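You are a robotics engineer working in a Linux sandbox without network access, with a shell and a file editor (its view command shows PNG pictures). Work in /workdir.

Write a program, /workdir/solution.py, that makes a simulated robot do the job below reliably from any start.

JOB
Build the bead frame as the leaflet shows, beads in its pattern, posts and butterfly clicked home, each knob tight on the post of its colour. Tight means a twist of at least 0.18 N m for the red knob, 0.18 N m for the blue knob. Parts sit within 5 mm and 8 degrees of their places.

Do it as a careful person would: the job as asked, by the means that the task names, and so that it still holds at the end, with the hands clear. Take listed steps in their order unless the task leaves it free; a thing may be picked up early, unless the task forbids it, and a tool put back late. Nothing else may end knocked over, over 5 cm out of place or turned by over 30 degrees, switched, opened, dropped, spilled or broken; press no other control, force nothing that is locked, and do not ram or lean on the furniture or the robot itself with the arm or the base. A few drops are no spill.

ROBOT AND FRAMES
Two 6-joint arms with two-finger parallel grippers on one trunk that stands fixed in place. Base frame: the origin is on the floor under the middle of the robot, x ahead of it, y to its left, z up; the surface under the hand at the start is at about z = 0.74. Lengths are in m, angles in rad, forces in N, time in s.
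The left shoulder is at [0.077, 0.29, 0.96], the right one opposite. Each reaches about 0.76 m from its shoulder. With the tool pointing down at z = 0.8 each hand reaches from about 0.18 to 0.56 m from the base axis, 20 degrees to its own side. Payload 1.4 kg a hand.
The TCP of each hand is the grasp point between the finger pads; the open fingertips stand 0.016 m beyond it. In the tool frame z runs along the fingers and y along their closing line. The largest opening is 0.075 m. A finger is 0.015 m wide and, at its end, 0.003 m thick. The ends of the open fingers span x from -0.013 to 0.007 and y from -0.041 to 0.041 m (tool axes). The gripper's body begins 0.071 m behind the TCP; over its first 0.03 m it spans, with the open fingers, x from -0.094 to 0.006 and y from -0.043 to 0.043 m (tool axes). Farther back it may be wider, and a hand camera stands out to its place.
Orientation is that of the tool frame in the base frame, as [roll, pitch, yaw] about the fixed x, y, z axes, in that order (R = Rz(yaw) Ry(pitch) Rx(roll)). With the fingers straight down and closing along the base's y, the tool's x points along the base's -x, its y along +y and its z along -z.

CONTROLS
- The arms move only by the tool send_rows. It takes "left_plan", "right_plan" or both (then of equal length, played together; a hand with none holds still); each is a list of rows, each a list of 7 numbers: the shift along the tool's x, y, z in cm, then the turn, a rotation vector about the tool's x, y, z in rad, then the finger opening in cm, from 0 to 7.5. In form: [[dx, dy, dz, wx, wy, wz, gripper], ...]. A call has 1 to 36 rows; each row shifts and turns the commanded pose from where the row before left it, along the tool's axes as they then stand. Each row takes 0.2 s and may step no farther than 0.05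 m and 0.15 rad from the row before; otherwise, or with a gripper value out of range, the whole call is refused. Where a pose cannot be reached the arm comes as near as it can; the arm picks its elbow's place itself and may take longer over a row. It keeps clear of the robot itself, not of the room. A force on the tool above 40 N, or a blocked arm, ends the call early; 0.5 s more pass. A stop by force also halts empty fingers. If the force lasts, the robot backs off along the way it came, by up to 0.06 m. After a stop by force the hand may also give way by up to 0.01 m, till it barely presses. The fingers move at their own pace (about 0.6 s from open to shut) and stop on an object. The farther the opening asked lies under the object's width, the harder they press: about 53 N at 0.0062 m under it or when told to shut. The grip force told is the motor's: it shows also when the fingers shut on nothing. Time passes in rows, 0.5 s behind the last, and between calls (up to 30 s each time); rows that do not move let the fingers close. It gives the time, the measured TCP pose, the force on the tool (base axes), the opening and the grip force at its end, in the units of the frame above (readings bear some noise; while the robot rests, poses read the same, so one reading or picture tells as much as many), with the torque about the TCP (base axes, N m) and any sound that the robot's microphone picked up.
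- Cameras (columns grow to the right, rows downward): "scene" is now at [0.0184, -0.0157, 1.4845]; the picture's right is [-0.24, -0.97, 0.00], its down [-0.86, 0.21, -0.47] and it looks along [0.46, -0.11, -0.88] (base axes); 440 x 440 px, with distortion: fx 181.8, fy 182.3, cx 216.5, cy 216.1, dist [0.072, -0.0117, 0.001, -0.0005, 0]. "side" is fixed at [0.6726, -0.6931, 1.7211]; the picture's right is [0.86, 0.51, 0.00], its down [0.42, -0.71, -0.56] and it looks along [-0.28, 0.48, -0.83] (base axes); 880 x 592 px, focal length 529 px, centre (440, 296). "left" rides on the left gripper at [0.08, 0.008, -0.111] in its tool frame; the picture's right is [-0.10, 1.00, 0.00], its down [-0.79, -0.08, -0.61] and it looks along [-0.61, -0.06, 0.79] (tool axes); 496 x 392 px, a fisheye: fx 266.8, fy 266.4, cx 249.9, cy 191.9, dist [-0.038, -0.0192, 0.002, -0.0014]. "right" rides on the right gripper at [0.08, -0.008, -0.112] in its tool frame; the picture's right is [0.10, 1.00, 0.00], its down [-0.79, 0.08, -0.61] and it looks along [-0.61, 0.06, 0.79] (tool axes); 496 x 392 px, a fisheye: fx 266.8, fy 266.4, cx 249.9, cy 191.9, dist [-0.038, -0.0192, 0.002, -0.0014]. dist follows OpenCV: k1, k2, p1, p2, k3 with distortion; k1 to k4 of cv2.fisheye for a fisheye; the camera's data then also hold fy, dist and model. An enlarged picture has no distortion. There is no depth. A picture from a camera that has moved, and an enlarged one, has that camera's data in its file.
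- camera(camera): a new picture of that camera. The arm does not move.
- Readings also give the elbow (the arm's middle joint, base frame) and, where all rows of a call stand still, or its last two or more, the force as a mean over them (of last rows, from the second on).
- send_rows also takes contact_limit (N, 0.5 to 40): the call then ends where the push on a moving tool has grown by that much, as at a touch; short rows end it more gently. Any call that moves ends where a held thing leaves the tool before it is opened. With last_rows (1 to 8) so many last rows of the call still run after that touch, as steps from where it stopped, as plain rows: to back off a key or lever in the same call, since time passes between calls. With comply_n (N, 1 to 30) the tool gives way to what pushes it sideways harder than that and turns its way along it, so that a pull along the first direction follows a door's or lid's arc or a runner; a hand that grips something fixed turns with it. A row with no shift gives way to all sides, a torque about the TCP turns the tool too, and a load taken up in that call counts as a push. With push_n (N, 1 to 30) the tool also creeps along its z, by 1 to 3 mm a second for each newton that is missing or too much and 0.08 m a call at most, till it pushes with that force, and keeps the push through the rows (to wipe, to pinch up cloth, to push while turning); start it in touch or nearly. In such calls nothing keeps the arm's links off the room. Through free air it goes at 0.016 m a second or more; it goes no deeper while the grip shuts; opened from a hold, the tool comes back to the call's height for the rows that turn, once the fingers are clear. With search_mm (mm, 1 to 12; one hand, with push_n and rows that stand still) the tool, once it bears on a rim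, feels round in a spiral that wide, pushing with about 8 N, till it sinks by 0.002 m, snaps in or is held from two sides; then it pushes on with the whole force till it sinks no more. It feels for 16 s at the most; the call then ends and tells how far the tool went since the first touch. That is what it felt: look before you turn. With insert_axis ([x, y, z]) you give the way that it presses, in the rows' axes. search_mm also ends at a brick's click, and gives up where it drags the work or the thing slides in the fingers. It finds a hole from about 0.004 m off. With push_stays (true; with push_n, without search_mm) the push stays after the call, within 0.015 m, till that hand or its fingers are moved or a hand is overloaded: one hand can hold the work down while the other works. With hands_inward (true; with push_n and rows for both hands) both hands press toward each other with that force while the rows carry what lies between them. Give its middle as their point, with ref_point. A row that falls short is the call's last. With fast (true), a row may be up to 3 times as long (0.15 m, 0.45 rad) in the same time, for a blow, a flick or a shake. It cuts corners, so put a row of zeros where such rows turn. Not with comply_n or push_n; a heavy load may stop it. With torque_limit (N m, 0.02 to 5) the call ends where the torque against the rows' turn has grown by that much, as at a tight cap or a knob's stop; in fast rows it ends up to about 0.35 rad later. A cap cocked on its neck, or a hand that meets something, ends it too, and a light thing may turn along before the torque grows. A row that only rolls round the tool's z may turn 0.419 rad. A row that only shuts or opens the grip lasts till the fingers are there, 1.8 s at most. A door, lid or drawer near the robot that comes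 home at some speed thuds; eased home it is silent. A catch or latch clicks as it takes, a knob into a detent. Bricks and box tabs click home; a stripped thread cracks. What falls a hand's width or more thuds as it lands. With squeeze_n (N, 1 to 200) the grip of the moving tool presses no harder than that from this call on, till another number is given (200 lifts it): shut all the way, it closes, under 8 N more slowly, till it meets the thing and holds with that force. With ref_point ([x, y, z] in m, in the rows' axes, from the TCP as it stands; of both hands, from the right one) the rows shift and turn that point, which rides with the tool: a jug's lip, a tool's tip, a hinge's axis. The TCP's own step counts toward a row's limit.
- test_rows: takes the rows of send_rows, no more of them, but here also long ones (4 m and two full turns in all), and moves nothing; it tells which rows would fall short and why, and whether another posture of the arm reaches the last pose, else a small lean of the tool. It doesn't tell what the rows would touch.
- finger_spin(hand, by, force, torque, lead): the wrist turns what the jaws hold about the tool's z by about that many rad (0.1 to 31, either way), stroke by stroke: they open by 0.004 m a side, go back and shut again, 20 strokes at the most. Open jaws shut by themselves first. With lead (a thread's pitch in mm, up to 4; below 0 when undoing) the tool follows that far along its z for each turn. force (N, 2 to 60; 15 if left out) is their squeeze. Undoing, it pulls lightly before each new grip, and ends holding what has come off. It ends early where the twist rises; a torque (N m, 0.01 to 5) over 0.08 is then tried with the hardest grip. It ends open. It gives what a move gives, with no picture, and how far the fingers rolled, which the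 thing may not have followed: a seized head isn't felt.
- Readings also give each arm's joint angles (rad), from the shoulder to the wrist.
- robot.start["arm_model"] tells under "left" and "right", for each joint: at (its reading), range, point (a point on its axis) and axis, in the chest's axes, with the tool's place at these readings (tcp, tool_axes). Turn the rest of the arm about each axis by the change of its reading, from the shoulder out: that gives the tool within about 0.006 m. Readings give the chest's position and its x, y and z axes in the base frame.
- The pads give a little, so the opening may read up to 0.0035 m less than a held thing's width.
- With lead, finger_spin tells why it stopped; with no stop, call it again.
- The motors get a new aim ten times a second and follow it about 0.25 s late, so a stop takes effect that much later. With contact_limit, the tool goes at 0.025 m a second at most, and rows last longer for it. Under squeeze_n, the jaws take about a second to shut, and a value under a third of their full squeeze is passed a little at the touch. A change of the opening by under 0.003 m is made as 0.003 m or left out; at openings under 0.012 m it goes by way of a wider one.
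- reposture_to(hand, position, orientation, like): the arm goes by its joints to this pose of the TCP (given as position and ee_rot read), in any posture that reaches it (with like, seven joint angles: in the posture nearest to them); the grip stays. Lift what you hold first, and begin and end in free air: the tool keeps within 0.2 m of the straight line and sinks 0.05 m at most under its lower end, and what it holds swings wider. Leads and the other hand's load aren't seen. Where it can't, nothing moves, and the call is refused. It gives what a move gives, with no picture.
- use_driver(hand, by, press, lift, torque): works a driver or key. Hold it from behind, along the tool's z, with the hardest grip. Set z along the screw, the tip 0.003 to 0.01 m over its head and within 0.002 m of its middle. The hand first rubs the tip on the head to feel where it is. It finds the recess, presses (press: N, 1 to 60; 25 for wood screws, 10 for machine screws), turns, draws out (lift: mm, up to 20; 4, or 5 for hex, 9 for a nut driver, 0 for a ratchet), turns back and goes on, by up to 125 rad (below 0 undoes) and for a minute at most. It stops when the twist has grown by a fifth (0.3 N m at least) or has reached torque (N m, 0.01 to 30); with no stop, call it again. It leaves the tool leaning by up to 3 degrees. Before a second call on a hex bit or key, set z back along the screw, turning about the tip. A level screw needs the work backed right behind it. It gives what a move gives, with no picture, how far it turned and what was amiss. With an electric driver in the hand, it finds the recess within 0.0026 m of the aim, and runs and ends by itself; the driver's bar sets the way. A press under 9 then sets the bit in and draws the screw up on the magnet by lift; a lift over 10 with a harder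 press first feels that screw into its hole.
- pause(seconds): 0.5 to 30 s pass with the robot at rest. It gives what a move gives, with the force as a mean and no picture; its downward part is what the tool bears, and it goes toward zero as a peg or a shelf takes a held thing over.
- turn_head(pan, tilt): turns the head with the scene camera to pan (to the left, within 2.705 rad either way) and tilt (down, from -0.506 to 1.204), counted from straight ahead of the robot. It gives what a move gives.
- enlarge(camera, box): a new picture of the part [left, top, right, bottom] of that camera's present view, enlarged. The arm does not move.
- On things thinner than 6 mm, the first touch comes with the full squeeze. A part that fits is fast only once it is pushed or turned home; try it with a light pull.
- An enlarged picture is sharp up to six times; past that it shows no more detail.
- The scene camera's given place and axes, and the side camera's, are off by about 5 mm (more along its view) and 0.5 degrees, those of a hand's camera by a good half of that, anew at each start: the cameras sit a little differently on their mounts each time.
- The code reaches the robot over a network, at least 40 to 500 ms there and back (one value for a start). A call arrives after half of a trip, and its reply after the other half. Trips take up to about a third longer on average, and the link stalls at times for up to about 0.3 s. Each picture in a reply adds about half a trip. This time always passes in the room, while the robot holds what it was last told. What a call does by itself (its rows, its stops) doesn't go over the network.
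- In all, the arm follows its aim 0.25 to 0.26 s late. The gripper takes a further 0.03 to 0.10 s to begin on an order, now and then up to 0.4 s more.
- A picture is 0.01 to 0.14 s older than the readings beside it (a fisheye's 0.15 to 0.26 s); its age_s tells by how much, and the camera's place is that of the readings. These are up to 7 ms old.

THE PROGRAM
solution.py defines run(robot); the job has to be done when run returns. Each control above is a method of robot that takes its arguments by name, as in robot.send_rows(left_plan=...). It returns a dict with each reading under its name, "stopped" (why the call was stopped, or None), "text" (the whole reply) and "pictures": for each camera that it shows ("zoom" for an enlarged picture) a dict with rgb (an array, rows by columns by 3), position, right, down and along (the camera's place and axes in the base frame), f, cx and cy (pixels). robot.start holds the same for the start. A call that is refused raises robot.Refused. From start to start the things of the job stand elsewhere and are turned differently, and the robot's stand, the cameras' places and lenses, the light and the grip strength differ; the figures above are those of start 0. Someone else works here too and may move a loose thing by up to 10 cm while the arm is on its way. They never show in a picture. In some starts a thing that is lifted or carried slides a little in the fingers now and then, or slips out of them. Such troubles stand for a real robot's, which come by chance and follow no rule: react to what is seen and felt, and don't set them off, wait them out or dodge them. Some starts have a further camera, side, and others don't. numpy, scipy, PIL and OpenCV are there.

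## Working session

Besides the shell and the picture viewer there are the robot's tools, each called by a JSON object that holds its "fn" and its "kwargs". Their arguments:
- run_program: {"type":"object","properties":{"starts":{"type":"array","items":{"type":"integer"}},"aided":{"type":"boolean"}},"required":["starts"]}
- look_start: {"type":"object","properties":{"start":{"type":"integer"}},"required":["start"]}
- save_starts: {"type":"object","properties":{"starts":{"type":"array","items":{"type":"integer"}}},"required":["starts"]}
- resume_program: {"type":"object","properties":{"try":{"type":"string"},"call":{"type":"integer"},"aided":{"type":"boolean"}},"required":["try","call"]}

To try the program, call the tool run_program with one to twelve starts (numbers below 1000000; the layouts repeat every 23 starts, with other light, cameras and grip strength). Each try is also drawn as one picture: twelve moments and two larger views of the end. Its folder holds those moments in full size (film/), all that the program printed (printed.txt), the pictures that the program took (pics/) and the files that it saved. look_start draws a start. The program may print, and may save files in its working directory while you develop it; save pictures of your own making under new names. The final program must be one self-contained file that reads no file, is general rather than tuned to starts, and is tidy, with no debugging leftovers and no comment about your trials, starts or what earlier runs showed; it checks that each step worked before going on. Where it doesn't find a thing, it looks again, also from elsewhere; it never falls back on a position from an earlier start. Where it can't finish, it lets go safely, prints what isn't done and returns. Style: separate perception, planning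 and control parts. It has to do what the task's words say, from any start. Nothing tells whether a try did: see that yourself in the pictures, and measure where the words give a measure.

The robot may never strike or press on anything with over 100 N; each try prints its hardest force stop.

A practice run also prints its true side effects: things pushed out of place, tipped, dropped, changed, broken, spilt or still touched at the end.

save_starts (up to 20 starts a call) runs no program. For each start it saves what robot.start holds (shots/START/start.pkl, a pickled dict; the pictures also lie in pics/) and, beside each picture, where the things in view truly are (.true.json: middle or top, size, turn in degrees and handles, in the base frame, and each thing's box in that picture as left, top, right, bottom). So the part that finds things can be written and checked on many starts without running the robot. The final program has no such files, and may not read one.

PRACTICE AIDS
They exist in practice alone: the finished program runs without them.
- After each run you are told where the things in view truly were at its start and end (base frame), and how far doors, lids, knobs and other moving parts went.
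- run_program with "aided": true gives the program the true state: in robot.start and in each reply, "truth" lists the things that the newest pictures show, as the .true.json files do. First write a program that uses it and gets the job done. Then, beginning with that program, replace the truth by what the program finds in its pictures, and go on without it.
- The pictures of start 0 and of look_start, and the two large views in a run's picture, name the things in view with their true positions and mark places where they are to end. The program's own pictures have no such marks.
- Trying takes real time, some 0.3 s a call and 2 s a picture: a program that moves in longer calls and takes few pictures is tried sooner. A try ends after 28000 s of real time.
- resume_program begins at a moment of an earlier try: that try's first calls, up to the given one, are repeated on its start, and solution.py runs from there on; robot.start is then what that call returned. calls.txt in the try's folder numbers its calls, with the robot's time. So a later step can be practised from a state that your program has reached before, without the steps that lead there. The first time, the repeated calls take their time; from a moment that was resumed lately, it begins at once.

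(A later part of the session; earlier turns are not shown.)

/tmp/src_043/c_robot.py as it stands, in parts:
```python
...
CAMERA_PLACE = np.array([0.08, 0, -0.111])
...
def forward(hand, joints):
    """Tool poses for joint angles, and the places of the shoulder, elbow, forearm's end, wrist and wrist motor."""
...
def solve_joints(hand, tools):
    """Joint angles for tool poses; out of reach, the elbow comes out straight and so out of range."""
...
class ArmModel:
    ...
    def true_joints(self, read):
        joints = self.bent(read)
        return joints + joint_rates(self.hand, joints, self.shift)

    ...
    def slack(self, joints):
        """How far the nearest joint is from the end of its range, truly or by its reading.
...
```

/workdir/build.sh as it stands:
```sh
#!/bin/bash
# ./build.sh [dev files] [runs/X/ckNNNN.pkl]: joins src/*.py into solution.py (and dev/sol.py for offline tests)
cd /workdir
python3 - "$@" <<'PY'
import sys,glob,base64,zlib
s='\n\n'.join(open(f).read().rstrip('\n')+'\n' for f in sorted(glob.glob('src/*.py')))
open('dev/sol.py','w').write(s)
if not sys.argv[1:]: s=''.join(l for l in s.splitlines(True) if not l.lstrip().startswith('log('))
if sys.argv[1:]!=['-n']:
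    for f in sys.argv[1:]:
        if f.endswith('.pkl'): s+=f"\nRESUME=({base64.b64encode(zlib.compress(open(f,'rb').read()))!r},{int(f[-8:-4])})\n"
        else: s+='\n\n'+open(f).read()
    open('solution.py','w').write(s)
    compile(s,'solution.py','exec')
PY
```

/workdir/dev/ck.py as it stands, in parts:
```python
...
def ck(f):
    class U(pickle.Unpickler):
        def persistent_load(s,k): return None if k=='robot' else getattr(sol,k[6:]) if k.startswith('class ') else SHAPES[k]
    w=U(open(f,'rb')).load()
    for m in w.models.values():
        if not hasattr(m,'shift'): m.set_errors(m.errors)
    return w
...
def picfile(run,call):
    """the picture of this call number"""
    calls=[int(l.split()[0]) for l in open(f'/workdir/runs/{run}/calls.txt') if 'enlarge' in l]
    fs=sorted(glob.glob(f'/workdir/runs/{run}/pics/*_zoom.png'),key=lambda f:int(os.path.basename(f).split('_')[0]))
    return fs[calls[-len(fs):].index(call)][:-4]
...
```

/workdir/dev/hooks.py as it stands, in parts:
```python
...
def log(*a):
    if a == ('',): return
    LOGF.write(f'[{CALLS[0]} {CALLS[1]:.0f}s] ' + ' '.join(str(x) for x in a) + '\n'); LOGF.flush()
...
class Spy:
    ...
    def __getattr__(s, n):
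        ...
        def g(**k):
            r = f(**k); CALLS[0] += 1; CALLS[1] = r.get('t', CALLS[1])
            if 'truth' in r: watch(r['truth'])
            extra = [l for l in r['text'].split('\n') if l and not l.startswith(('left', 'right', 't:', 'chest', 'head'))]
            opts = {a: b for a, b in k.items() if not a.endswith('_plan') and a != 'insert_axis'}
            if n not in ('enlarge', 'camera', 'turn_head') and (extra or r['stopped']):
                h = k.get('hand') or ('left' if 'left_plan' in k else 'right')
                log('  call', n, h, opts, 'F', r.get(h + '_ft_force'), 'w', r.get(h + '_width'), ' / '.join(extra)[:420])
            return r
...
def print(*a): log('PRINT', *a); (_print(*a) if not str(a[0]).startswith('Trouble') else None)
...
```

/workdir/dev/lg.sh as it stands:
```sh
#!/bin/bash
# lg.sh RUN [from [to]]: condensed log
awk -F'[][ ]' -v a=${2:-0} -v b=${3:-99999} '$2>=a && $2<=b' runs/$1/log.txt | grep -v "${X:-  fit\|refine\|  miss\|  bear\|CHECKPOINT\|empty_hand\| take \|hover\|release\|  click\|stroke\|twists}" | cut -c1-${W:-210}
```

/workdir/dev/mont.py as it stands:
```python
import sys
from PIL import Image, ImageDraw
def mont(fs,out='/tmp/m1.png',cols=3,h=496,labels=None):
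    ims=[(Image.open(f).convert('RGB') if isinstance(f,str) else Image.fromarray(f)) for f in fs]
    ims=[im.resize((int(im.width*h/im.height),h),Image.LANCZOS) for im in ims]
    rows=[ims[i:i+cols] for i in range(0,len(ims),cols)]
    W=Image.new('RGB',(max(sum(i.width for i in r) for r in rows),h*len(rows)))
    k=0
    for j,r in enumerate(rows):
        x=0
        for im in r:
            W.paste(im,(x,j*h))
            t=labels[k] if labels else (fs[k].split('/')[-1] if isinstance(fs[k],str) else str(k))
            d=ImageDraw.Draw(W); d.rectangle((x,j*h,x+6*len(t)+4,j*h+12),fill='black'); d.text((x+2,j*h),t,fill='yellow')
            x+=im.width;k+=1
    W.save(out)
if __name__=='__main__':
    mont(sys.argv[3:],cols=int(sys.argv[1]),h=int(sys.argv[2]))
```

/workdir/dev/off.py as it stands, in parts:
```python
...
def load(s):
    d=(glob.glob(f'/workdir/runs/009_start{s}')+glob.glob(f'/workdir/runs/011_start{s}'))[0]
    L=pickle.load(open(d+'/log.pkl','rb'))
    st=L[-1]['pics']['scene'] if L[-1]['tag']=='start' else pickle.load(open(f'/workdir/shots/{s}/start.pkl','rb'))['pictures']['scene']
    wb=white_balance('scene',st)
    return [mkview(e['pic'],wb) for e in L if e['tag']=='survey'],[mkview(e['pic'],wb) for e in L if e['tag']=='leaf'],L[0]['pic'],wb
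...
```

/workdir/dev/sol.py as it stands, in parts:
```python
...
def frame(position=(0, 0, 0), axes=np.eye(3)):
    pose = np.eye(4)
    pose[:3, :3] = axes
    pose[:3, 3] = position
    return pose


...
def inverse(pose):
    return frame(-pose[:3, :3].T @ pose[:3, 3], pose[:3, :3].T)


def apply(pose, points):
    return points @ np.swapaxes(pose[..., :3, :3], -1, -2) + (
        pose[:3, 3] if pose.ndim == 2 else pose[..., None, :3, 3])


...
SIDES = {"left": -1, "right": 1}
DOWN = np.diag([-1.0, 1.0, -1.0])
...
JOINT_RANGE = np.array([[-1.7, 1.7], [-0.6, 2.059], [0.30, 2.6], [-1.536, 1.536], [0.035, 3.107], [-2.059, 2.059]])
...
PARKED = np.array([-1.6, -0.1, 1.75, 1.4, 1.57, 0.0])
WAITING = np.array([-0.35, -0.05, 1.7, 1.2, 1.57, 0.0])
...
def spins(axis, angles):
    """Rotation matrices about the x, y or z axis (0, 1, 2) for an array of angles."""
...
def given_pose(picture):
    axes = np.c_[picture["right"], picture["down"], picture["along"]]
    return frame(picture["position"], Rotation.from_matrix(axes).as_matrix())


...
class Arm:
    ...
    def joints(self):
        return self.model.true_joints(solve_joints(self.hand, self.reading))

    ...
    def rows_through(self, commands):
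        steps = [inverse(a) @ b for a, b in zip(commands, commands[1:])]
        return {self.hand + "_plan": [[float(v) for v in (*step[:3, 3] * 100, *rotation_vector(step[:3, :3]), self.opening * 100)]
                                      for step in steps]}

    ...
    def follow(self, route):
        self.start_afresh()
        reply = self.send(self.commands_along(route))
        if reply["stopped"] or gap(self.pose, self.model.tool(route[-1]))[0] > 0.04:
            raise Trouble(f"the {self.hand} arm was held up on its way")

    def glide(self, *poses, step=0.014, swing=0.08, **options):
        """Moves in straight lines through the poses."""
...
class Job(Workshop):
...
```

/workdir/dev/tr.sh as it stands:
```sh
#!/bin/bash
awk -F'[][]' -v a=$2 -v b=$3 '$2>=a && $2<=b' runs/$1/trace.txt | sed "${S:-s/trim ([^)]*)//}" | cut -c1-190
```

```bash
cd /workdir; sed -i "s/if l and not l.startswith(('left', 'right', 't:', 'chest', 'head'))/if l and not l.startswith(('left', 'right', 't:', 'chest', 'head', 'stops so far'))/" dev/hooks.py; grep "  call" runs/043_start145/log.txt | head -3 | cut -c1-400; sed -n '970,973p' runs/043_start145/calls.txt | cut -c1-250; dev/tr.sh 043_start145 966 971; echo; grep -v "N\] w [0-9.]* stops so far" runs/043_start148/log.txt | grep -v "w [0-9.]* stops so far: 1, the hardest at 40 N$" > /tmp/l148; cp /tmp/l148 runs/043_start148/log.txt;  W=330 dev/lg.sh 043_start148 0 420 | grep -v unmoved | grep -B3 -A3 "call\|Trouble" | head -40; W=200 dev/lg.sh 043_start148 898 990 | head -20; dev/tr.sh 043_start148 873 882; cd dev; python mont.py 5 330 ../runs/043_start148/{f0867_redknob,f0875_redknob,f0883_redknob,f0886_redknob}.jpg ../runs/043_start145/f0974_redknob.jpg
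```

```text
[850 1086s]   call send_rows right {} F [0.3, -0.4, 11.1] w 0.0254 heard: snap
[904 1141s]   call send_rows right {} F [0.6, -1.8, 16.2] w 0.0254 heard: snap
970 1205.8 s enlarge
971 1206.0 s enlarge
972 1207.3 s send_rows
973 1207.4 s enlarge
[967] right at [ 0.3487 -0.3486  0.9797] read-cmd (1.9 2.3 -1.7 | -0.2 -0.2 -0.6)  F [0.5, 0.8, -1.6] M [0.0, -0.03, -0.03] w 0.0509  
[968] right at [ 0.2193 -0.425   0.8362] read-cmd (0.7 -1.8 2.7 | -0.4 0.1 0.1)  F [0.5, -0.4, 1.6] M [0.12, 0.05, -0.04] w 0.0509  
[969] right at [ 0.2175 -0.4225  0.8205] read-cmd (0.3 -1.6 2.3 | -0.3 0.1 0.1)  F [0.2, 0.9, 2.0] M [0.1, 0.02, -0.03] w 0.0509  

[88 156s] put_down right 
[106 188s]   plan right blue knob [ 0.382 -0.493  0.75 ] slant 0 cost 1.9 to [ 0.28 -0.6   0.74]
[119 208s] put_down right 
[126 214s]   call send_rows right {} F [1.7, -2.5, 2.1] w 0.0429 stops so far: 1, the hardest at 40 N / stopped in row 1 (right hand): the force on the tool passed its limit at 40 N (the readings are from after the stop); the commanded pose is now the measured one
[131 218s] look_again
[140 221s]   gone [] new [('red knob', [0.611, -0.519, 0.75], 0, np.float64(0.86))] missing [] base [ 0.4794 -0.1472] -92.8
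[140 221s] make_sure red knob
--
[394 482s] RESULT ball (-0.1 0.7 -1.4 | 0.0 0.0 0.0)
[394 482s] BUILD 4 cube
[394 482s]   plan right cube [0.267 0.005 0.757] slant 5 cost 2.3 to [ 0.332 -0.322  0.785]
[406 495s] PRINT Trouble: the right hand has missed the cube.
[406 495s] recover
[408 497s] look_again
[417 505s]   gone [] new [] missing [] base [ 0.3312 -0.3219] -90.0
[898 1020s]   made sure red knob 0 90 0.6 (-11.2 0.7 7.2 | 0.0 0.0 0.0)
[898 1020s]   plan left red knob [ 0.289 -0.059  0.758] slant 10 cost 2.5 to [ 0.289 -0.06   0.758]
[913 1052s] put_down left 
[923 1069s]   plan left red knob [ 0.298 -0.058  0.759] slant 0 cost 0.5 to [ 0.289 -0.06   0.758]
[934 1087s] put_down left 
[944 1098s]   plan left red knob [ 0.297 -0.059  0.759] slant 0 cost 0.5 to [ 0.289 -0.06   0.758]
[955 1118s] put_down left 
[965 1128s]   plan left red knob [ 0.298 -0.06   0.759] slant 0 cost 0.5 to [ 0.289 -0.06   0.758]
[977 1148s] put_down left 
[987 1159s] PRINT Trouble: no red knob can be brought to its place.
[987 1159s] recover
[988 1161s] look_again
[873] right at [ 0.6079 -0.5316  0.7936] read-cmd (-1.3 -3.9 -0.5 | 0.0 -0.5 -0.1)  F [-2.8, 1.9, -2.2] M [-0.02, -0.1, 0.05] w 0.0334  
[874] right at [ 0.2955 -0.0308  0.8034] read-cmd (10.5 1.6 4.9 | -0.2 1.3 0.4)  F [3.1, 4.7, -2.3] M [-0.01, 0.08, 0.07] w 0.0334  
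[876] right at [ 0.2954 -0.031   0.8033] read-cmd (10.4 1.0 16.4 | -0.0 1.7 0.4)  F [1.5, 3.4, -0.5] M [-0.03, 0.07, 0.03] w 0.0334  
[877] right at [ 0.2954 -0.0311  0.8033] read-cmd (18.9 1.7 39.0 | 0.0 3.4 0.6)  F [1.3, 3.4, -2.6] M [0.0, 0.04, 0.02] w 0.0334  
[878] right at [ 0.2954 -0.0311  0.8033] read-cmd (18.9 1.5 56.3 | 0.0 3.4 0.6)  F [1.5, 2.4, -1.6] M [0.0, 0.04, 0.03] w 0.0334  
[879] right at [ 0.296  -0.0309  0.8033] read-cmd (0.6 0.2 0.0 | 0.2 -0.1 -0.2)  F [2.1, 3.7, -2.3] M [-0.02, 0.06, 0.0] w 0.0372  
[881] right at [ 0.2965 -0.0302  0.8036] read-cmd (1.1 0.9 0.3 | 0.3 -0.2 -0.1)  F [1.3, 1.9, -0.7] M [0.04, 0.06, -0.01] w 0.0483  
[882] right at [ 0.2973 -0.0314  0.8403] read-cmd (0.7 -0.6 0.5 | 0.4 -0.4 -0.2)  F [0.9, 0.2, -3.7] M [0.06, 0.02, 0.02] w 0.0483  
```

View /tmp/m1.png

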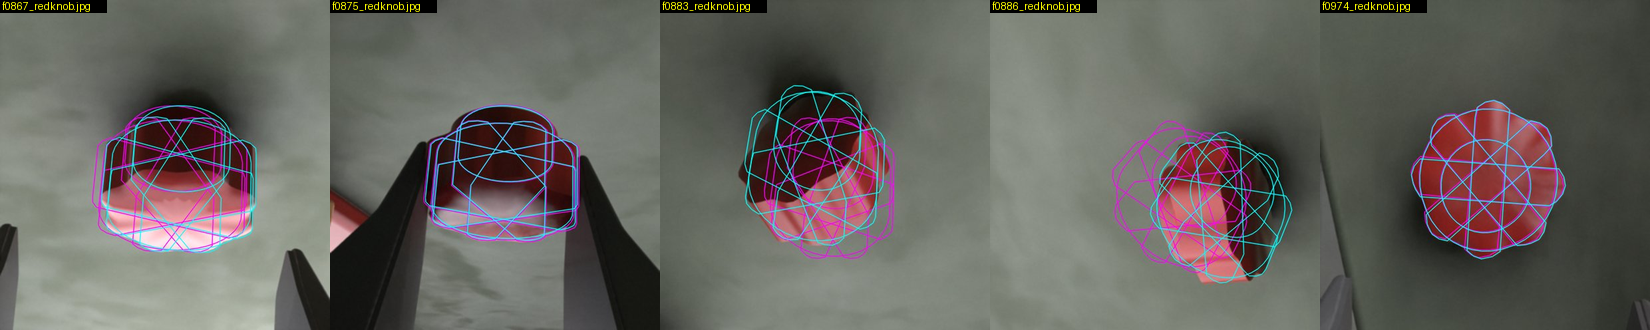

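```bash
cd /workdir; cat src/c_robot.py | sed -n 1,135p; dev/tr.sh 043_start148 117 128; dev/tr.sh 043_start148 397 406
```

```text
# ======================================================================================
# The model of the robot.
# ======================================================================================

SIDES = {"left": -1, "right": 1}
DOWN = np.diag([-1.0, 1.0, -1.0])
UPPER_ARM, FOREARM, WRIST_DROP = 0.264, np.array([0.245, 0, 0.06]), 0.074
STRAIGHT = np.arctan2(FOREARM[2], FOREARM[0])        # the elbow's angle when the arm is stretched out
WRIST_TO_TCP = np.array([0.044, 0, 0.1663])
JOINT_RANGE = np.array([[-1.7, 1.7], [-0.6, 2.059], [0.30, 2.6], [-1.536, 1.536], [0.035, 3.107], [-2.059, 2.059]])
STIFFNESS = np.array([400, 400, 400, 11, 11, 9])     # of the joints, in N m per radian
PARKED = np.array([-1.6, -0.1, 1.75, 1.4, 1.57, 0.0])
WAITING = np.array([-0.35, -0.05, 1.7, 1.2, 1.57, 0.0])
HEAD = (-0.15, 1.0)                      # pan and tilt that show the whole table
HOME = np.array([0.0, 0.26, 1.64, 1.24, 1.57, 0.0])
WIDEST, FINGERTIP = 0.075, 0.016
CAMERA_PLACE = np.array([0.08, 0, -0.111])


def shoulder(hand):
    return np.array([0.06, -0.3 * SIDES[hand], 0.96])


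def spins(axis, angles):
    """Rotation matrices about the x, y or z axis (0, 1, 2) for an array of angles."""
    i, j = (axis + 1) % 3, (axis + 2) % 3
    axes = np.zeros(np.shape(angles) + (3, 3))
    axes[..., axis, axis] = 1
    axes[..., i, i] = axes[..., j, j] = np.cos(angles)
    axes[..., j, i] = np.sin(angles)
    axes[..., i, j] = -np.sin(angles)
    return axes


def forward(hand, joints):
    """Tool poses for joint angles, and the places of the shoulder, elbow, forearm's end, wrist and wrist motor."""
    side, q = SIDES[hand], np.moveaxis(np.asarray(joints, float), -1, 0)
    plane = spins(2, side * q[0])
    root = shoulder(hand) + 0.02 * plane[..., 0]
    elbow = root + UPPER_ARM * (plane @ spins(1, q[1]))[..., 2]
    end = elbow + plane @ spins(1, q[1] + q[2] - np.pi / 2) @ FOREARM
    link = plane @ spins(1, q[1] + q[2] + q[3] - np.pi)
    wrist = end - WRIST_DROP * link[..., 2]
    tool = np.zeros(q.shape[1:] + (4, 4))
    tool[..., :3, :3] = link @ spins(0, side * (np.pi / 2 - q[4])) @ spins(2, -side * q[5]) @ DOWN
    tool[..., :3, 3] = wrist + tool[..., :3, :3] @ WRIST_TO_TCP
    tool[..., 3, 3] = 1
    return tool, (root, elbow, end, wrist, wrist + 0.065 * link[..., 0])


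def solve_joints(hand, tools):
    """Joint angles for tool poses; out of reach, the elbow comes out straight and so out of range."""
    side = SIDES[hand]
    wrist = tools[..., :3, 3] - tools[..., :3, :3] @ WRIST_TO_TCP - shoulder(hand)
    azimuth = np.arctan2(wrist[..., 1], wrist[..., 0])
    m = spins(2, -azimuth) @ tools[..., :3, :3] @ DOWN
    pitch = np.arctan2(m[..., 0, 2], m[..., 2, 2])
    roll = -np.arcsin(np.clip(m[..., 1, 2], -1, 1))
    yaw = np.arctan2(m[..., 1, 0], m[..., 1, 1])
    out = np.hypot(wrist[..., 0], wrist[..., 1]) - 0.02 + WRIST_DROP * np.sin(pitch)
    up = wrist[..., 2] + WRIST_DROP * np.cos(pitch)
    length = np.linalg.norm(FOREARM)
    bend = np.arccos(np.clip((out ** 2 + up ** 2 - UPPER_ARM ** 2 - length ** 2) / (2 * UPPER_ARM * length), -1, 1))
    lift = np.arctan2(out, up) - np.arctan2(length * np.sin(bend), UPPER_ARM + length * np.cos(bend))
    elbow = bend + STRAIGHT
    return np.stack([side * azimuth, lift, elbow, pitch + np.pi - lift - elbow, np.pi / 2 - side * roll, -side * yaw], -1)


def gravity_torques(hand, joints):
    """Rough torques of the arm's own weight about the three pitch joints, which bend under them."""
    tool, (root, elbow, end, wrist, _) = forward(hand, joints)
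    outward = spins(2, SIDES[hand] * np.asarray(joints)[..., 0])[..., 0]
    masses = [(1.2, (root + elbow) / 2), (1.0, (elbow + end) / 2), (0.45, (end + wrist) / 2),
              (1.05, wrist + 0.05 * tool[..., :3, 2])]
    return np.stack([sum(9.81 * mass * ((place - pivot) * outward).sum(-1) for mass, place in masses[i:])
                     for i, pivot in enumerate((root, elbow, end))], -1)


def joint_effects(hand, joints):
    """The tool's nudge for a radian of each joint, as rows."""
    side, (tool, (root, elbow, end, wrist, motor)) = SIDES[hand], forward(hand, joints)
    sideways = spins(2, side * joints[..., 0])[..., 1]
    axes = np.stack([0 * root + side * Z, *[sideways] * 3, -side * unit(motor - wrist), side * tool[..., :3, 2]], -2)
    levers = tool[..., None, :3, 3] - np.stack([0 * root + shoulder(hand), root, elbow, end, wrist, wrist], -2)
    return np.concatenate([np.cross(axes, levers), axes], -1)


def joint_rates(hand, joints, velocity):
    """The joints' rates that shift the tool with this velocity, damped where the elbow is nearly straight."""
    effects = joint_effects(hand, joints)
    normal = effects @ np.swapaxes(effects, -1, -2) + 1e-4 * np.eye(6)
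    return np.linalg.solve(normal, (effects[..., :3] @ velocity)[..., None])[..., 0]


class ArmModel:
    """The true arm, and how it differs from its readings.

    The errors are the joints' offsets and bending, the camera's mount, a shift of the tool and a tilt of the
    arm's root. The shift acts through the joints, and counts from what makes the readings right in the home posture.
    """

    EXPECTED = np.r_[np.zeros(6), 0.0015, 0.0025, 0.006, np.zeros(11)]
    DOUBT = np.r_[0.01, 0.015, 0.015, 0.045, 0.03, 0.045, 0.001, 0.0015, 0.003,
                  [0.0025] * 3, [0.004] * 3, [0.002] * 3, 0.01, 0.01]

    def __init__(self, hand, mount):
        self.hand, self.given_mount = hand, mount
        self.set_errors(self.EXPECTED)

    def set_errors(self, errors):
        self.errors, self.mount = errors, nudged(self.given_mount, errors[9:15])
        self.root = frame(shoulder(self.hand)) @ turn(np.r_[errors[18:], 0]) @ frame(-shoulder(self.hand))
        self.shift = errors[15:18] + (forward(self.hand, HOME)[0] - self.tool(self.bent(HOME)))[:3, 3]

    def bent(self, read):
        joints = read + self.errors[:6]
        joints[..., 1:4] += self.errors[6:9] * gravity_torques(self.hand, read)
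        return joints

    def true_joints(self, read):
        joints = self.bent(read)
        return joints + joint_rates(self.hand, joints, self.shift)

    def rough_reading(self, joints):
        return solve_joints(self.hand, frame(-self.shift) @ forward(self.hand, joints)[0]) - self.errors[:6]

    def reading(self, joints):
        """The tool poses that are read in these true postures."""
        read = self.rough_reading(joints)
        for _ in range(10):
            read[..., 2] = np.maximum(read[..., 2], STRAIGHT + 0.15)
            read = read + 0.8 * (joints - self.true_joints(read))
        return forward(self.hand, read)[0]

    def tool(self, joints):
[117] right at [ 0.3742 -0.511   0.765 ] read-cmd (0.9 4.5 1.3 | 0.7 -0.5 -0.6)  F [1.0, -0.1, 1.8] M [0.03, 0.0, 0.03] w 0.0536  
[118] right at [ 0.3745 -0.5106  0.7639] read-cmd (1.2 4.9 0.2 | 0.9 -0.3 -0.5)  F [-1.8, 3.1, 1.5] M [-0.01, -0.07, -0.03] w 0.0334  
[119] right at [ 0.374  -0.5104  0.7864] read-cmd (0.9 5.3 -1.2 | 0.8 -0.1 -0.5)  F [1.1, -1.0, -3.1] M [0.04, -0.1, -0.06] w 0.0334  
[120] right at [ 0.2588 -0.6198  0.7898] read-cmd (-3.8 1.5 0.8 | 0.1 0.2 0.6)  F [1.9, -4.9, -3.7] M [-0.01, 0.06, 0.01] w 0.0334  
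[123] right at [ 0.2611 -0.6209  0.7791] read-cmd (-2.2 0.8 2.8 | -0.3 0.1 0.4)  F [-0.3, 0.1, 3.2] M [0.05, 0.03, 0.05] w 0.0334  
[124] right at [ 0.2631 -0.6217  0.7692] read-cmd (-1.5 0.4 2.6 | -0.3 0.0 0.5)  F [-1.7, 2.0, 2.9] M [-0.01, -0.03, 0.06] w 0.0334  
[125] right at [ 0.2631 -0.6216  0.7636] read-cmd (-1.6 0.2 7.7 | 0.0 0.1 0.6)  F [-4.0, 3.6, 18.1] M [0.04, 0.17, 0.01] w 0.0334  
[126] right at [ 0.2632 -0.6202  0.7612] read-cmd (-1.5 1.6 5.3 | 0.4 0.1 0.5)  F [1.7, -2.5, 2.1] M [-0.07, 0.07, -0.03] w 0.0429  STOP
[128] right at [ 0.261  -0.6159  0.7611] read-cmd (-2.2 4.3 -0.1 | 1.1 0.5 0.2)  F [-1.1, 0.7, 4.9] M [-0.1, 0.03, -0.07] w 0.054  
[399] right at [0.2586 0.0357 0.8247] read-cmd (1.1 -0.8 0.7 | -0.4 -0.5 0.4)  F [-1.0, -1.0, 1.6] M [-0.04, 0.0, 0.04] w 0.0521  
[402] right at [0.2581 0.0378 0.8133] read-cmd (2.7 -0.7 1.5 | -0.1 -0.7 0.3)  F [1.5, 0.0, 2.1] M [-0.02, 0.02, 0.01] w 0.0521  
[403] right at [0.2562 0.0376 0.8046] read-cmd (2.7 -2.1 5.4 | -0.1 -0.7 0.3)  F [-0.2, -0.3, 2.1] M [-0.02, 0.01, 0.02] w 0.0521  
[404] right at [0.2562 0.0376 0.8046] read-cmd (4.0 -4.0 21.3 | -0.1 -0.7 0.3)  F [0.0, -0.6, 2.2] M [-0.04, -0.03, -0.01] w 0.0521  
[405] right at [0.2562 0.0375 0.8045] read-cmd (5.7 -6.4 47.8 | -0.1 -0.9 0.3)  F [-0.6, -1.4, 1.5] M [-0.05, -0.01, 0.03] w 0.0521  
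[406] right at [0.2557 0.0381 0.8042] read-cmd (-0.5 0.6 -0.3 | -0.0 0.1 0.0)  F [1.4, -0.1, 1.7] M [-0.02, 0.01, 0.0] w 0.0  
```

```bash
cd /workdir/dev; export PYTHONPATH=.:$PYTHONPATH OMP_NUM_THREADS=1; sed -n 135,194p ../src/c_robot.py; cat > t46.py <<'EOF'
from ck import *
st=pickle.load(open('/workdir/shots/0/start.pkl','rb'))
print({k:[(j['range']) for j in v['joints']] if 'joints' in v else list(v) for k,v in st['arm_model'].items() if isinstance(v,dict)})
for run,call,pos in (('043_start145',974,None),('043_start148',875,None),('043_start148',401,(0.2562,0.0376,0.8046))):
    w=ck(sorted(glob.glob(f'/workdir/runs/{run}/ck*.pkl'))[0]);m=w.models['right']
    rd=given_pose(json.load(open(picfile(run,call)+'.json')))@inverse(m.given_mount)
    if pos: rd[:3,3]=pos
    q=solve_joints('right',rd);T,pts=forward('right',q)
    print(run,call,rd[:3,3].round(3),'q',q.round(3),'true',m.true_joints(q).round(3),'slack',m.slack(m.true_joints(q)).round(3));print('   elbow,end,wrist,motor',[p.round(3).tolist() for p in pts[1:]],'cam',apply(rd,CAMERA_PLACE).round(3),'z',rd[:3,2].round(2),'x',rd[:3,0].round(2))
EOF
python t46.py
```

```text
    def tool(self, joints):
        return self.root @ forward(self.hand, joints)[0]

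    def solve(self, tools):
        return solve_joints(self.hand, inverse(self.root) @ tools)

    def slack(self, joints):
        """How far the nearest joint is from the end of its range, truly or by its reading.

        A shift toward the shoulder keeps the true elbow from getting straight.
        """
        read = self.rough_reading(joints)
        elbow = 3.4 * (read[..., 2] + self.errors[2] - STRAIGHT - 0.707 * (joints[..., 2] - STRAIGHT)) - 0.1
        margins = np.minimum(np.minimum(joints, read) - JOINT_RANGE[:, 0], JOINT_RANGE[:, 1] - np.maximum(joints, read))
        return np.minimum(margins.min(-1), np.minimum(elbow, read[..., 2] - STRAIGHT - 0.17))

    def reach(self, points):
        """The level distance of points from the shoulder, counting what the shift takes from the arm's length."""
        ways = np.asarray(points)[..., :2] - shoulder(self.hand)[:2]
        return np.linalg.norm(ways, axis=-1) + np.maximum(0, -2 * unit(ways) @ self.shift[:2])


FINGER = [(0.006, 0.016, 0.003), (-0.008, 0.016, 0.003), (0.006, -0.008, 0.006), (-0.028, -0.008, 0.006),
          (0.006, -0.035, 0.017), (-0.050, -0.035, 0.017), (0.006, -0.052, 0.029), (-0.075, -0.052, 0.029),
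          (0.006, -0.066, 0.029), (-0.094, -0.066, 0.029), (-0.094, -0.060, 0.029)]      # x, z, thickness
PALM = [block((-0.044, 0, -0.076), (0.100, 0.090, 0.028)),
        turned([(0.031, -0.17), (0.031, -0.09)], centre=(-0.044, 0, 0), sides=12)]


def gripper_solids(opening):
    """The fingers, the palm and the motor in the tool frame."""
    fingers = []
    for side in (-1, 1):
        for part in (FINGER[:4], FINGER[2:]):
            fingers.append(Solid([(x, side * (opening / 2 + y), z) for x, z, thickness in part for y in (0, thickness)]))
    return fingers + PALM


def camera_solids(hand):
    """The hand's camera and its bracket in the tool frame."""
    y = -0.008 * SIDES[hand]
    return [block((0.03, y / 2, -0.115), (0.09, 0.014, 0.010)), block((0.086, y, -0.116), (0.028, 0.024, 0.028))]


def arm_bodies(model, joints, opening):
    """The links and the gripper of an arm in this posture."""
    points = apply(model.root, np.array(forward(model.hand, joints)[1]))
    bodies = [(model.tool(joints), solid) for solid in gripper_solids(opening) + camera_solids(model.hand)]
        axis, length = unit(b - a), np.linalg.norm(b - a)
        side = unit(np.cross(axis, (1, 2, 3)))
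        bodies.append((frame(a, np.c_[side, np.cross(axis, side), axis]), turned([(0.05, -0.04), (0.05, length + 0.04)], sides=8)))
    return bodies


def trunk_bodies(hand):
    """The platform, the head's pole and this arm's own root."""
    solids = [block((0.03, 0, 0.86), (0.24, 0.85, 0.07)), block((-0.02, 0, 1.2), (0.08, 0.08, 0.7)),
              block(shoulder(hand), (0.10, 0.10, 0.14))]
    return [(np.eye(4), solid) for solid in solids]
{'left': ['at', 'range', 'point', 'axis', 'slides', 'tcp', 'tool_axes'], 'right': ['at', 'range', 'point', 'axis', 'slides', 'tcp', 'tool_axes']}
043_start145 974 [ 0.218 -0.419  0.813] q [-1.064  0.424  2.252  0.836  1.249  0.716] true [-1.044  0.442  2.239  0.853  1.214  0.728] slack 0.343
   elbow,end,wrist,motor [[0.122, -0.412, 1.201], [0.202, -0.555, 1.009], [0.189, -0.532, 0.94], [0.218, -0.585, 0.916]] cam [ 0.225 -0.401  0.949] z [ 0.11  0.45 -0.88] x [0.24 0.85 0.47]
043_start148 875 [ 0.296 -0.031  0.803] q [0.96  0.416 2.077 0.486 2.053 1.43 ] true [0.896 0.464 2.027 0.565 2.056 1.395] slack 0.51
   elbow,end,wrist,motor [[0.133, -0.196, 1.201], [0.245, -0.036, 1.042], [0.252, -0.026, 0.969], [0.289, 0.027, 0.98]] cam [0.184 0.022 0.862] z [ 0.46 -0.15 -0.87] x [-0.76  0.45 -0.48]
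043_start148 401 [0.256 0.038 0.805] q [ 1.114  0.535  1.865  0.577  1.485 -1.228] true [ 1.052  0.582  1.813  0.703  1.488 -1.252] slack 0.588
   elbow,end,wrist,motor [[0.128, -0.161, 1.187], [0.221, 0.027, 1.047], [0.226, 0.038, 0.974], [0.254, 0.095, 0.985]] cam [ 0.313 -0.039  0.903] z [-0.    0.18 -0.98] x [ 0.7  -0.7  -0.13]
```

```bash
cd /workdir; cat > dev/exp50.py <<'EOF'
def run(robot):
    job = Job(robot); out = []
    for arm in job.arms.values():
        arm.follow(np.array([arm.joints, np.r_[arm.joints[0], PARKED[1:]], PARKED]))
    rng = np.random.default_rng(1)
    for hand in SIDES:
        arm = job.arms[hand]; arm.follow(np.array([arm.joints, WAITING]))
        n = 0
        while n < 110:
            y = rng.uniform(-0.62, 0.15) * SIDES[hand]; z = rng.uniform(0.75, 0.83); az = np.arctan2(y + 0.3 * SIDES[hand], 0.2)
            axes = spins(2, az + rng.uniform(-1.9, 1.9)) @ spins(1, rng.uniform(-0.6, 0.6)) @ spins(0, rng.normal() * 0.12) @ DOWN
            tools = np.array([frame((x, y, z), axes) for x in np.linspace(0.38, 0.38 - 0.007 * 34, 35)])
            q = solve_joints(hand, tools); ok = np.minimum(q - JOINT_RANGE[:, 0], JOINT_RANGE[:, 1] - q).min(1) > 0.05
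            if not ok[:22].all(): continue
            tools = tools[np.cumprod(ok) > 0]; n += 1
            arm.opening = rng.choice([0.02, 0.05])
            try: r = robot.test_rows(**arm.rows_through([arm.command, *tools]))
            except robot.Refused as e: log('refused', e); continue
            out.append((hand, tools, arm.opening, r['text']))
            if n < 6: log(r['text'], {k: v for k, v in r.items() if k != 'text'})
        arm.opening = 0.05
        if hand == 'right':
            arm.glide(frame((0.33, -0.1, 0.86), DOWN)); r = arm.glide(frame((0.17, -0.1, 0.80), DOWN)); log(r['text'], list(r))
        else: arm.follow(np.array([arm.joints, PARKED]))
    pickle.dump(out, open('rows.pkl', 'wb'))
EOF
./build.sh dev/hooks.py dev/exp50.py; sed -n '/^def stopover/,/^def finger_strokes/p;/^def grasps_of/,/^class Goal/p;/^class Planner/,/^class Step/p' src/f_planning.py
```

```text
def grasps_of(kind):
    """All ways to hold a part: the tool's poses in its frame, the widths between the pads, and costs."""
    poses, widths, costs = [], [], []
    angles = np.arange(0, 360, 5) * DEG
    for (point, axis, width, cost), sign in itertools.product(SHAPES[kind].pinches, (1, -1)):
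        down = -Z if abs(axis[2]) < 0.5 else X
        axes = np.c_[np.cross(sign * axis, down), sign * axis, down] @ spins(1, angles)
        for short, extra in ((0, 0), (0.005, 0.4), (0.009, 1.5), (0.0125, 3)):
            poses += [frame(point - short * a[:, 2], a) for a in axes]
            widths += [width] * len(axes)
            costs += [cost + extra] * len(axes)
    poses, costs = np.array(poses), np.array(costs)
    if SHAPES[kind].tall:                                       # the camera should see past a tall part to its foot
        eyes = unit(apply(poses, CAMERA_PLACE[None])[:, 0])
        costs += 4 * np.clip(1 - np.hypot(eyes[:, 0], eyes[:, 1]) / 0.3, 0, 1)
    return poses, np.array(widths), costs


def slant_cost(tools, most=70 * DEG):
    slant = np.arccos(np.clip(-tools[..., 2, 2], -1, 1))
    return np.where(slant < most, slant ** 2, np.inf)


class Goal:
class Planner:
    """Chooses hand and grasp for one thing among the others."""

    def __init__(self, models, thing, others):
        self.models, self.thing, self.others = models, thing, others
        grasps, self.widths, costs = grasps_of(thing.kind)
        tips = apply(thing.pose @ grasps, np.array([(x, 0, z) for x, z, _ in FINGER[:2]]))
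        rises = np.maximum(0, TABLE + 0.002 - tips[..., 2].min(1))               # that keep the fingertips off the table
        self.grasps, self.costs = grasps.copy(), costs + np.where(rises < 0.007, 500 * rises, np.inf)
        self.grasps[:, :3, 3] += np.outer(rises, thing.pose[2, :3])
        for failed in thing.failed_grasps:
            self.costs = self.costs + 2.0 * (np.einsum("nij,ij->n", self.grasps[:, :3, :3], failed[:3, :3]) > 2.85)
        self.taking, self.placing = {}, {}

    def taking_cost(self, hand, index):
        """The cost of the tightness around a grasp where the thing is now."""
        if (hand, index) not in self.taking:
            tool, width = self.thing.pose @ self.grasps[index], self.widths[index]
            room = Room(self.models[hand], self.others + [self.thing], opening_for(width))
            cost = tightness(room.clearance_at(tool)[0] + (0.002 if width > 0.058 else 0))
            if cost < np.inf:
                lifted = between(tool, raised(tool, lift_height(self.thing)), 2)
                if Room(self.models[hand], self.others, width).clearance_at(lifted).min() < TIGHT or room.way_out(tool) is None:
                    cost = np.inf
            self.taking[hand, index] = cost
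        return self.taking[hand, index]

    def descent(self, hand, grasp, width, end, goal):
        """The cost of bringing the thing down to an end pose, and how far above it the hand has to let go."""
        tool = end @ grasp
        key = (hand, width, goal.rise) + tuple(np.round(tool[:3].ravel(), 4) + 0.0)
        if key not in self.placing:
            heights = np.linspace(goal.rise + 0.008, 0, int(goal.rise / 0.008) + 2)
            room = Room(self.models[hand], self.others, opening_for(width, 0.005))
            clear = room.clearance_at(np.array([raised(tool, h) for h in heights]))
            limits = np.where(heights <= goal.slide, 0.005, TIGHT) if goal.slide else TIGHT
            count = int(np.cumprod(clear > limits).sum())
            cost, above = np.inf, heights[max(count - 1, 0)]
            if count and above <= goal.slide:
                placed = Thing(self.thing.kind, end)
                if Room(self.models[hand], self.others + [placed], opening_for(width, 0.005)).way_out(raised(tool, above), 0.01) is not None:
                    cost = tightness(clear[:count].min()) + 25 * above
            self.placing[key] = cost, above
        return self.placing[key]

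    def end_costs(self, hand, grasps, goal):
        """The costs of posture for each grasp (rows) at each of the goal's poses (columns)."""
        tools = goal.poses[None] @ grasps[:, None]
        costs = slant_cost(tools, goal.slant)
        some = np.isfinite(costs)
        costs[some] += np.maximum(*(strain(self.models[hand], raised(tools[some], h)) for h in (goal.slide, goal.rise + 0.012)))
        return costs

    def transfer(self, goal, hands=SIDES, effort=250):
        """The best direct way to bring the thing to the goal, or None."""
        options = []
        tools = self.thing.pose @ self.grasps
        for hand in hands:
            costs = self.costs + slant_cost(tools)
            usable = np.flatnonzero(np.isfinite(costs))
            costs[usable] += np.maximum(*(strain(self.models[hand], raised(tools[usable], h)) for h in (0, lift_height(self.thing))))
            usable = usable[np.isfinite(costs[usable])]
            totals = costs[usable, None] + self.end_costs(hand, self.grasps[usable], goal)
            options += [(totals[i, j], hand, usable[i], j) for i, j in zip(*np.nonzero(np.isfinite(totals)))]
        best, spent = None, len(self.taking) + len(self.placing)
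        for cost, hand, index, j in sorted(options):
            work = len(self.taking) + len(self.placing) - spent
            if best and (cost + 25 * max(0, goal.slide - 0.04) > best.cost - 0.1 or work > effort / 3) or work > effort:
                break
            cost += self.taking_cost(hand, index)
            if cost < (best.cost if best else np.inf):
                cost += self.descent(hand, self.grasps[index], self.widths[index], goal.poses[j], goal)[0]
                if cost < (best.cost if best else np.inf):
                    best = Transfer(cost, hand, self.thing, self.grasps[index], self.widths[index], goal.poses[j])
        return best

    def best_end(self, hand, grasp, width, goal):
        """The goal's pose that suits a thing already held by this grasp, or None."""
        costs = self.end_costs(hand, grasp[None], goal)[0]
        totals = [(costs[j] + self.descent(hand, grasp, width, goal.poses[j], goal)[0], j)
                  for j in np.argsort(costs)[:16] if costs[j] < np.inf]
        return goal.poses[min(totals)[1]] if totals and min(totals)[0] < np.inf else None


HOVER = 0.008                            # a part waits this far above the place where it first touches
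RAIL_SEAT = BASE_TOP - TENON + POST_TOP
ROD_TOP = BASE_TOP - ROD_DEPTH + ROD_LENGTH
KNOB_REACH = 0.355                       # from the shoulder, for a hand that points straight down on a knob


class Step:
def stopover(models, thing, others, table, goal, keep_clear=()):
    """A transfer to a free place on the table from which the thing can go on to the goal, or at least nearer to that."""
    shape, planner = thing.shape, Planner(models, thing, others)
    floor = Floor(others + list(keep_clear), table)
    places = np.array([(x, y) for x in np.arange(0.22, 0.62, 0.02) for y in np.arange(-0.8, 0.6, 0.02)])
    tall = np.array([apply(other.pose, other.shape.corners)[:, 2].max() > TABLE + 0.06 or other in keep_clear
                     for other in floor.things])
    target = reaches(models, goal.poses[0, :3, 3])
    beyond = 100 * (target - KNOB_REACH) if goal.slant < 0.1 else 10 * (target - 0.47)
    onward = (8 * np.abs(reaches(models, places) - 0.34) + np.maximum(beyond, 0)).min(1)
    giving = (8 * np.clip(reaches(models, places) - 0.42, 0, 1) + 100 * (reaches(models, places) > 0.66) + 20 * np.clip(
        reaches(models, thing.centre) - max(0.6, reaches(models, thing.centre).min()), 0, 1)).min(1)
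    fallback = None
    for rest in sorted((rest for rest in shape.rests if lean(rest) < lean(thing.pose) + 0.5 or len(shape.rests) == 1), key=lean):
        round_ = lean(rest) < 0.1 and shape.order > 4
        yaws = np.arange(0, 360 / shape.order if lean(rest) < 0.1 else 360, 30) * DEG
        options = []
        for yaw in yaws[:1] if round_ else yaws:
            poses = np.array([shift(*place) for place in places]) @ flat(0, 0, yaw) @ rest
            room, edge = floor.room(shape, poses)
            costs = onward + giving + np.linalg.norm(places - thing.centre[:2], axis=1)
            costs += 60 * np.clip(np.where(tall, 0.075, 0.04) - room, 0, 1).max(1) + 50 * np.clip(0.06 - edge, 0, 1)
            costs[(room < np.where(tall, 0.03, 0.02)).any(1) | (edge < 0.015)] = np.inf
            for _ in range(8):
                options.append((costs.min(), poses[np.argmin(costs)]))
                costs[np.linalg.norm(places - places[np.argmin(costs)], axis=1) < 0.05] = np.inf
        for cost, pose in sorted(options, key=lambda option: option[0])[:16]:
            plan = cost < 50 and planner.transfer(Goal(pose @ shape.twins, 0.02, 0.008 * (lean(rest) > 1)), effort=80)
            if plan and Planner(models, Thing(thing.kind, pose), others + list(keep_clear)).transfer(goal, effort=80):
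                return plan
            fallback = fallback or plan
    return fallback or None


def resting_place(models, hand, load, others, table):
    """A free place on the table where the hand can put what it holds, at worst just as it is held; or None."""
    shape, floor, options = load.thing.shape, Floor(others, table), []
    as_held = frame(axes=load.thing.pose[:3, :3]) @ frame(-shape.centre)
    as_held = raised(as_held, -apply(as_held, shape.corners)[:, 2].min())
    places = np.array([(x, y) for x in np.arange(0.22, 0.62, 0.02) for y in np.arange(-0.8, 0.6, 0.02)])
    places = places[np.abs(models[hand].reach(places) - 0.38) < 0.15]
    for rest, yaw in itertools.product(shape.rests + [as_held], np.arange(0, 360, 30) * DEG):
        poses = np.array([shift(*place) for place in places]) @ flat(0, 0, yaw) @ rest
        room, edge = floor.room(shape, poses)
        costs = 5 * np.abs(models[hand].reach(places) - 0.36) + 60 * np.clip(0.07 - np.minimum(room.min(1), edge), 0, 1)
        costs += 20 if rest is as_held else 3 * lean(rest)
        options += [(costs[i], poses[i]) for i in np.argsort(costs)[:12:4] if min(room[i].min(), edge[i]) > 0.015]
    planner = Planner(models, load.thing, others)
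    for _, pose in sorted(options, key=lambda option: option[0]):
        end = planner.best_end(hand, inverse(load.pose), load.width, Goal(pose @ shape.twins, 0.03, 0.022))
        if end is not None:
            return end
    return None


def finger_strokes(thing, length, azimuth, hooks):
```

{"fn": "run_program", "kwargs": {"starts": [145]}}

```text
start 145: the program ran to its end; ended at 65 s after 227 calls; force stops 0; side effects: none; picture: runs/044_start145/film.png
truly, at the start (base frame, m): frame base middle [0.466, -0.116, 0.762], turned -91.0 degrees; wooden rod middle [0.442, 0.24, 0.827], turned 158.0 degrees; wooden rod middle [0.418, 0.179, 0.827], turned 158.0 degrees; wooden rod middle [0.394, 0.119, 0.827], turned 158.0 degrees; ball bead middle [0.298, 0.134, 0.757], turned 110.0 degrees; ball bead middle [0.252, -0.052, 0.757], turned 47.0 degrees; ball bead middle [0.267, 0.226, 0.757], turned 163.0 degrees; cube bead middle [0.358, 0.362, 0.757], turned -141.0 degrees; cube bead middle [0.676, 0.222, 0.757], turned -49.0 degrees; cube bead middle [0.335, -0.061, 0.757], turned 141.0 degrees; drum bead middle [0.257, 0.302, 0.757], turned 29.0 degrees; drum bead middle [0.328, 0.019, 0.757], turned 149.0 degrees; drum bead middle [0.575, 0.398, 0.757], turned -57.0 degrees; top rail middle [0.318, -0.437, 0.754], turned -97.0 degrees; red post middle [0.583, -0.384, 0.843], turned -118.0 degrees; red knob middle [0.235, -0.379, 0.75], turned 8.0 degrees
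truly, at the end (base frame, m): frame base middle [0.466, -0.116, 0.762], turned -91.0 degrees; wooden rod middle [0.442, 0.24, 0.827], turned 158.0 degrees; wooden rod middle [0.418, 0.179, 0.827], turned 158.0 degrees; wooden rod middle [0.394, 0.119, 0.827], turned 158.0 degrees; ball bead middle [0.298, 0.134, 0.757], turned 110.0 degrees; ball bead middle [0.252, -0.052, 0.757], turned 47.0 degrees; ball bead middle [0.267, 0.226, 0.757], turned 163.0 degrees; cube bead middle [0.358, 0.362, 0.757], turned -141.0 degrees; cube bead middle [0.676, 0.222, 0.757], turned -49.0 degrees; cube bead middle [0.335, -0.061, 0.757], turned 141.0 degrees; drum bead middle [0.257, 0.302, 0.757], turned 29.0 degrees; drum bead middle [0.328, 0.019, 0.757], turned 149.0 degrees; drum bead middle [0.575, 0.398, 0.757], turned -57.0 degrees; top rail middle [0.318, -0.437, 0.754], turned -97.0 degrees; red post middle [0.583, -0.384, 0.843], turned -118.0 degrees; red knob middle [0.235, -0.379, 0.75], turned 8.0 degrees
```

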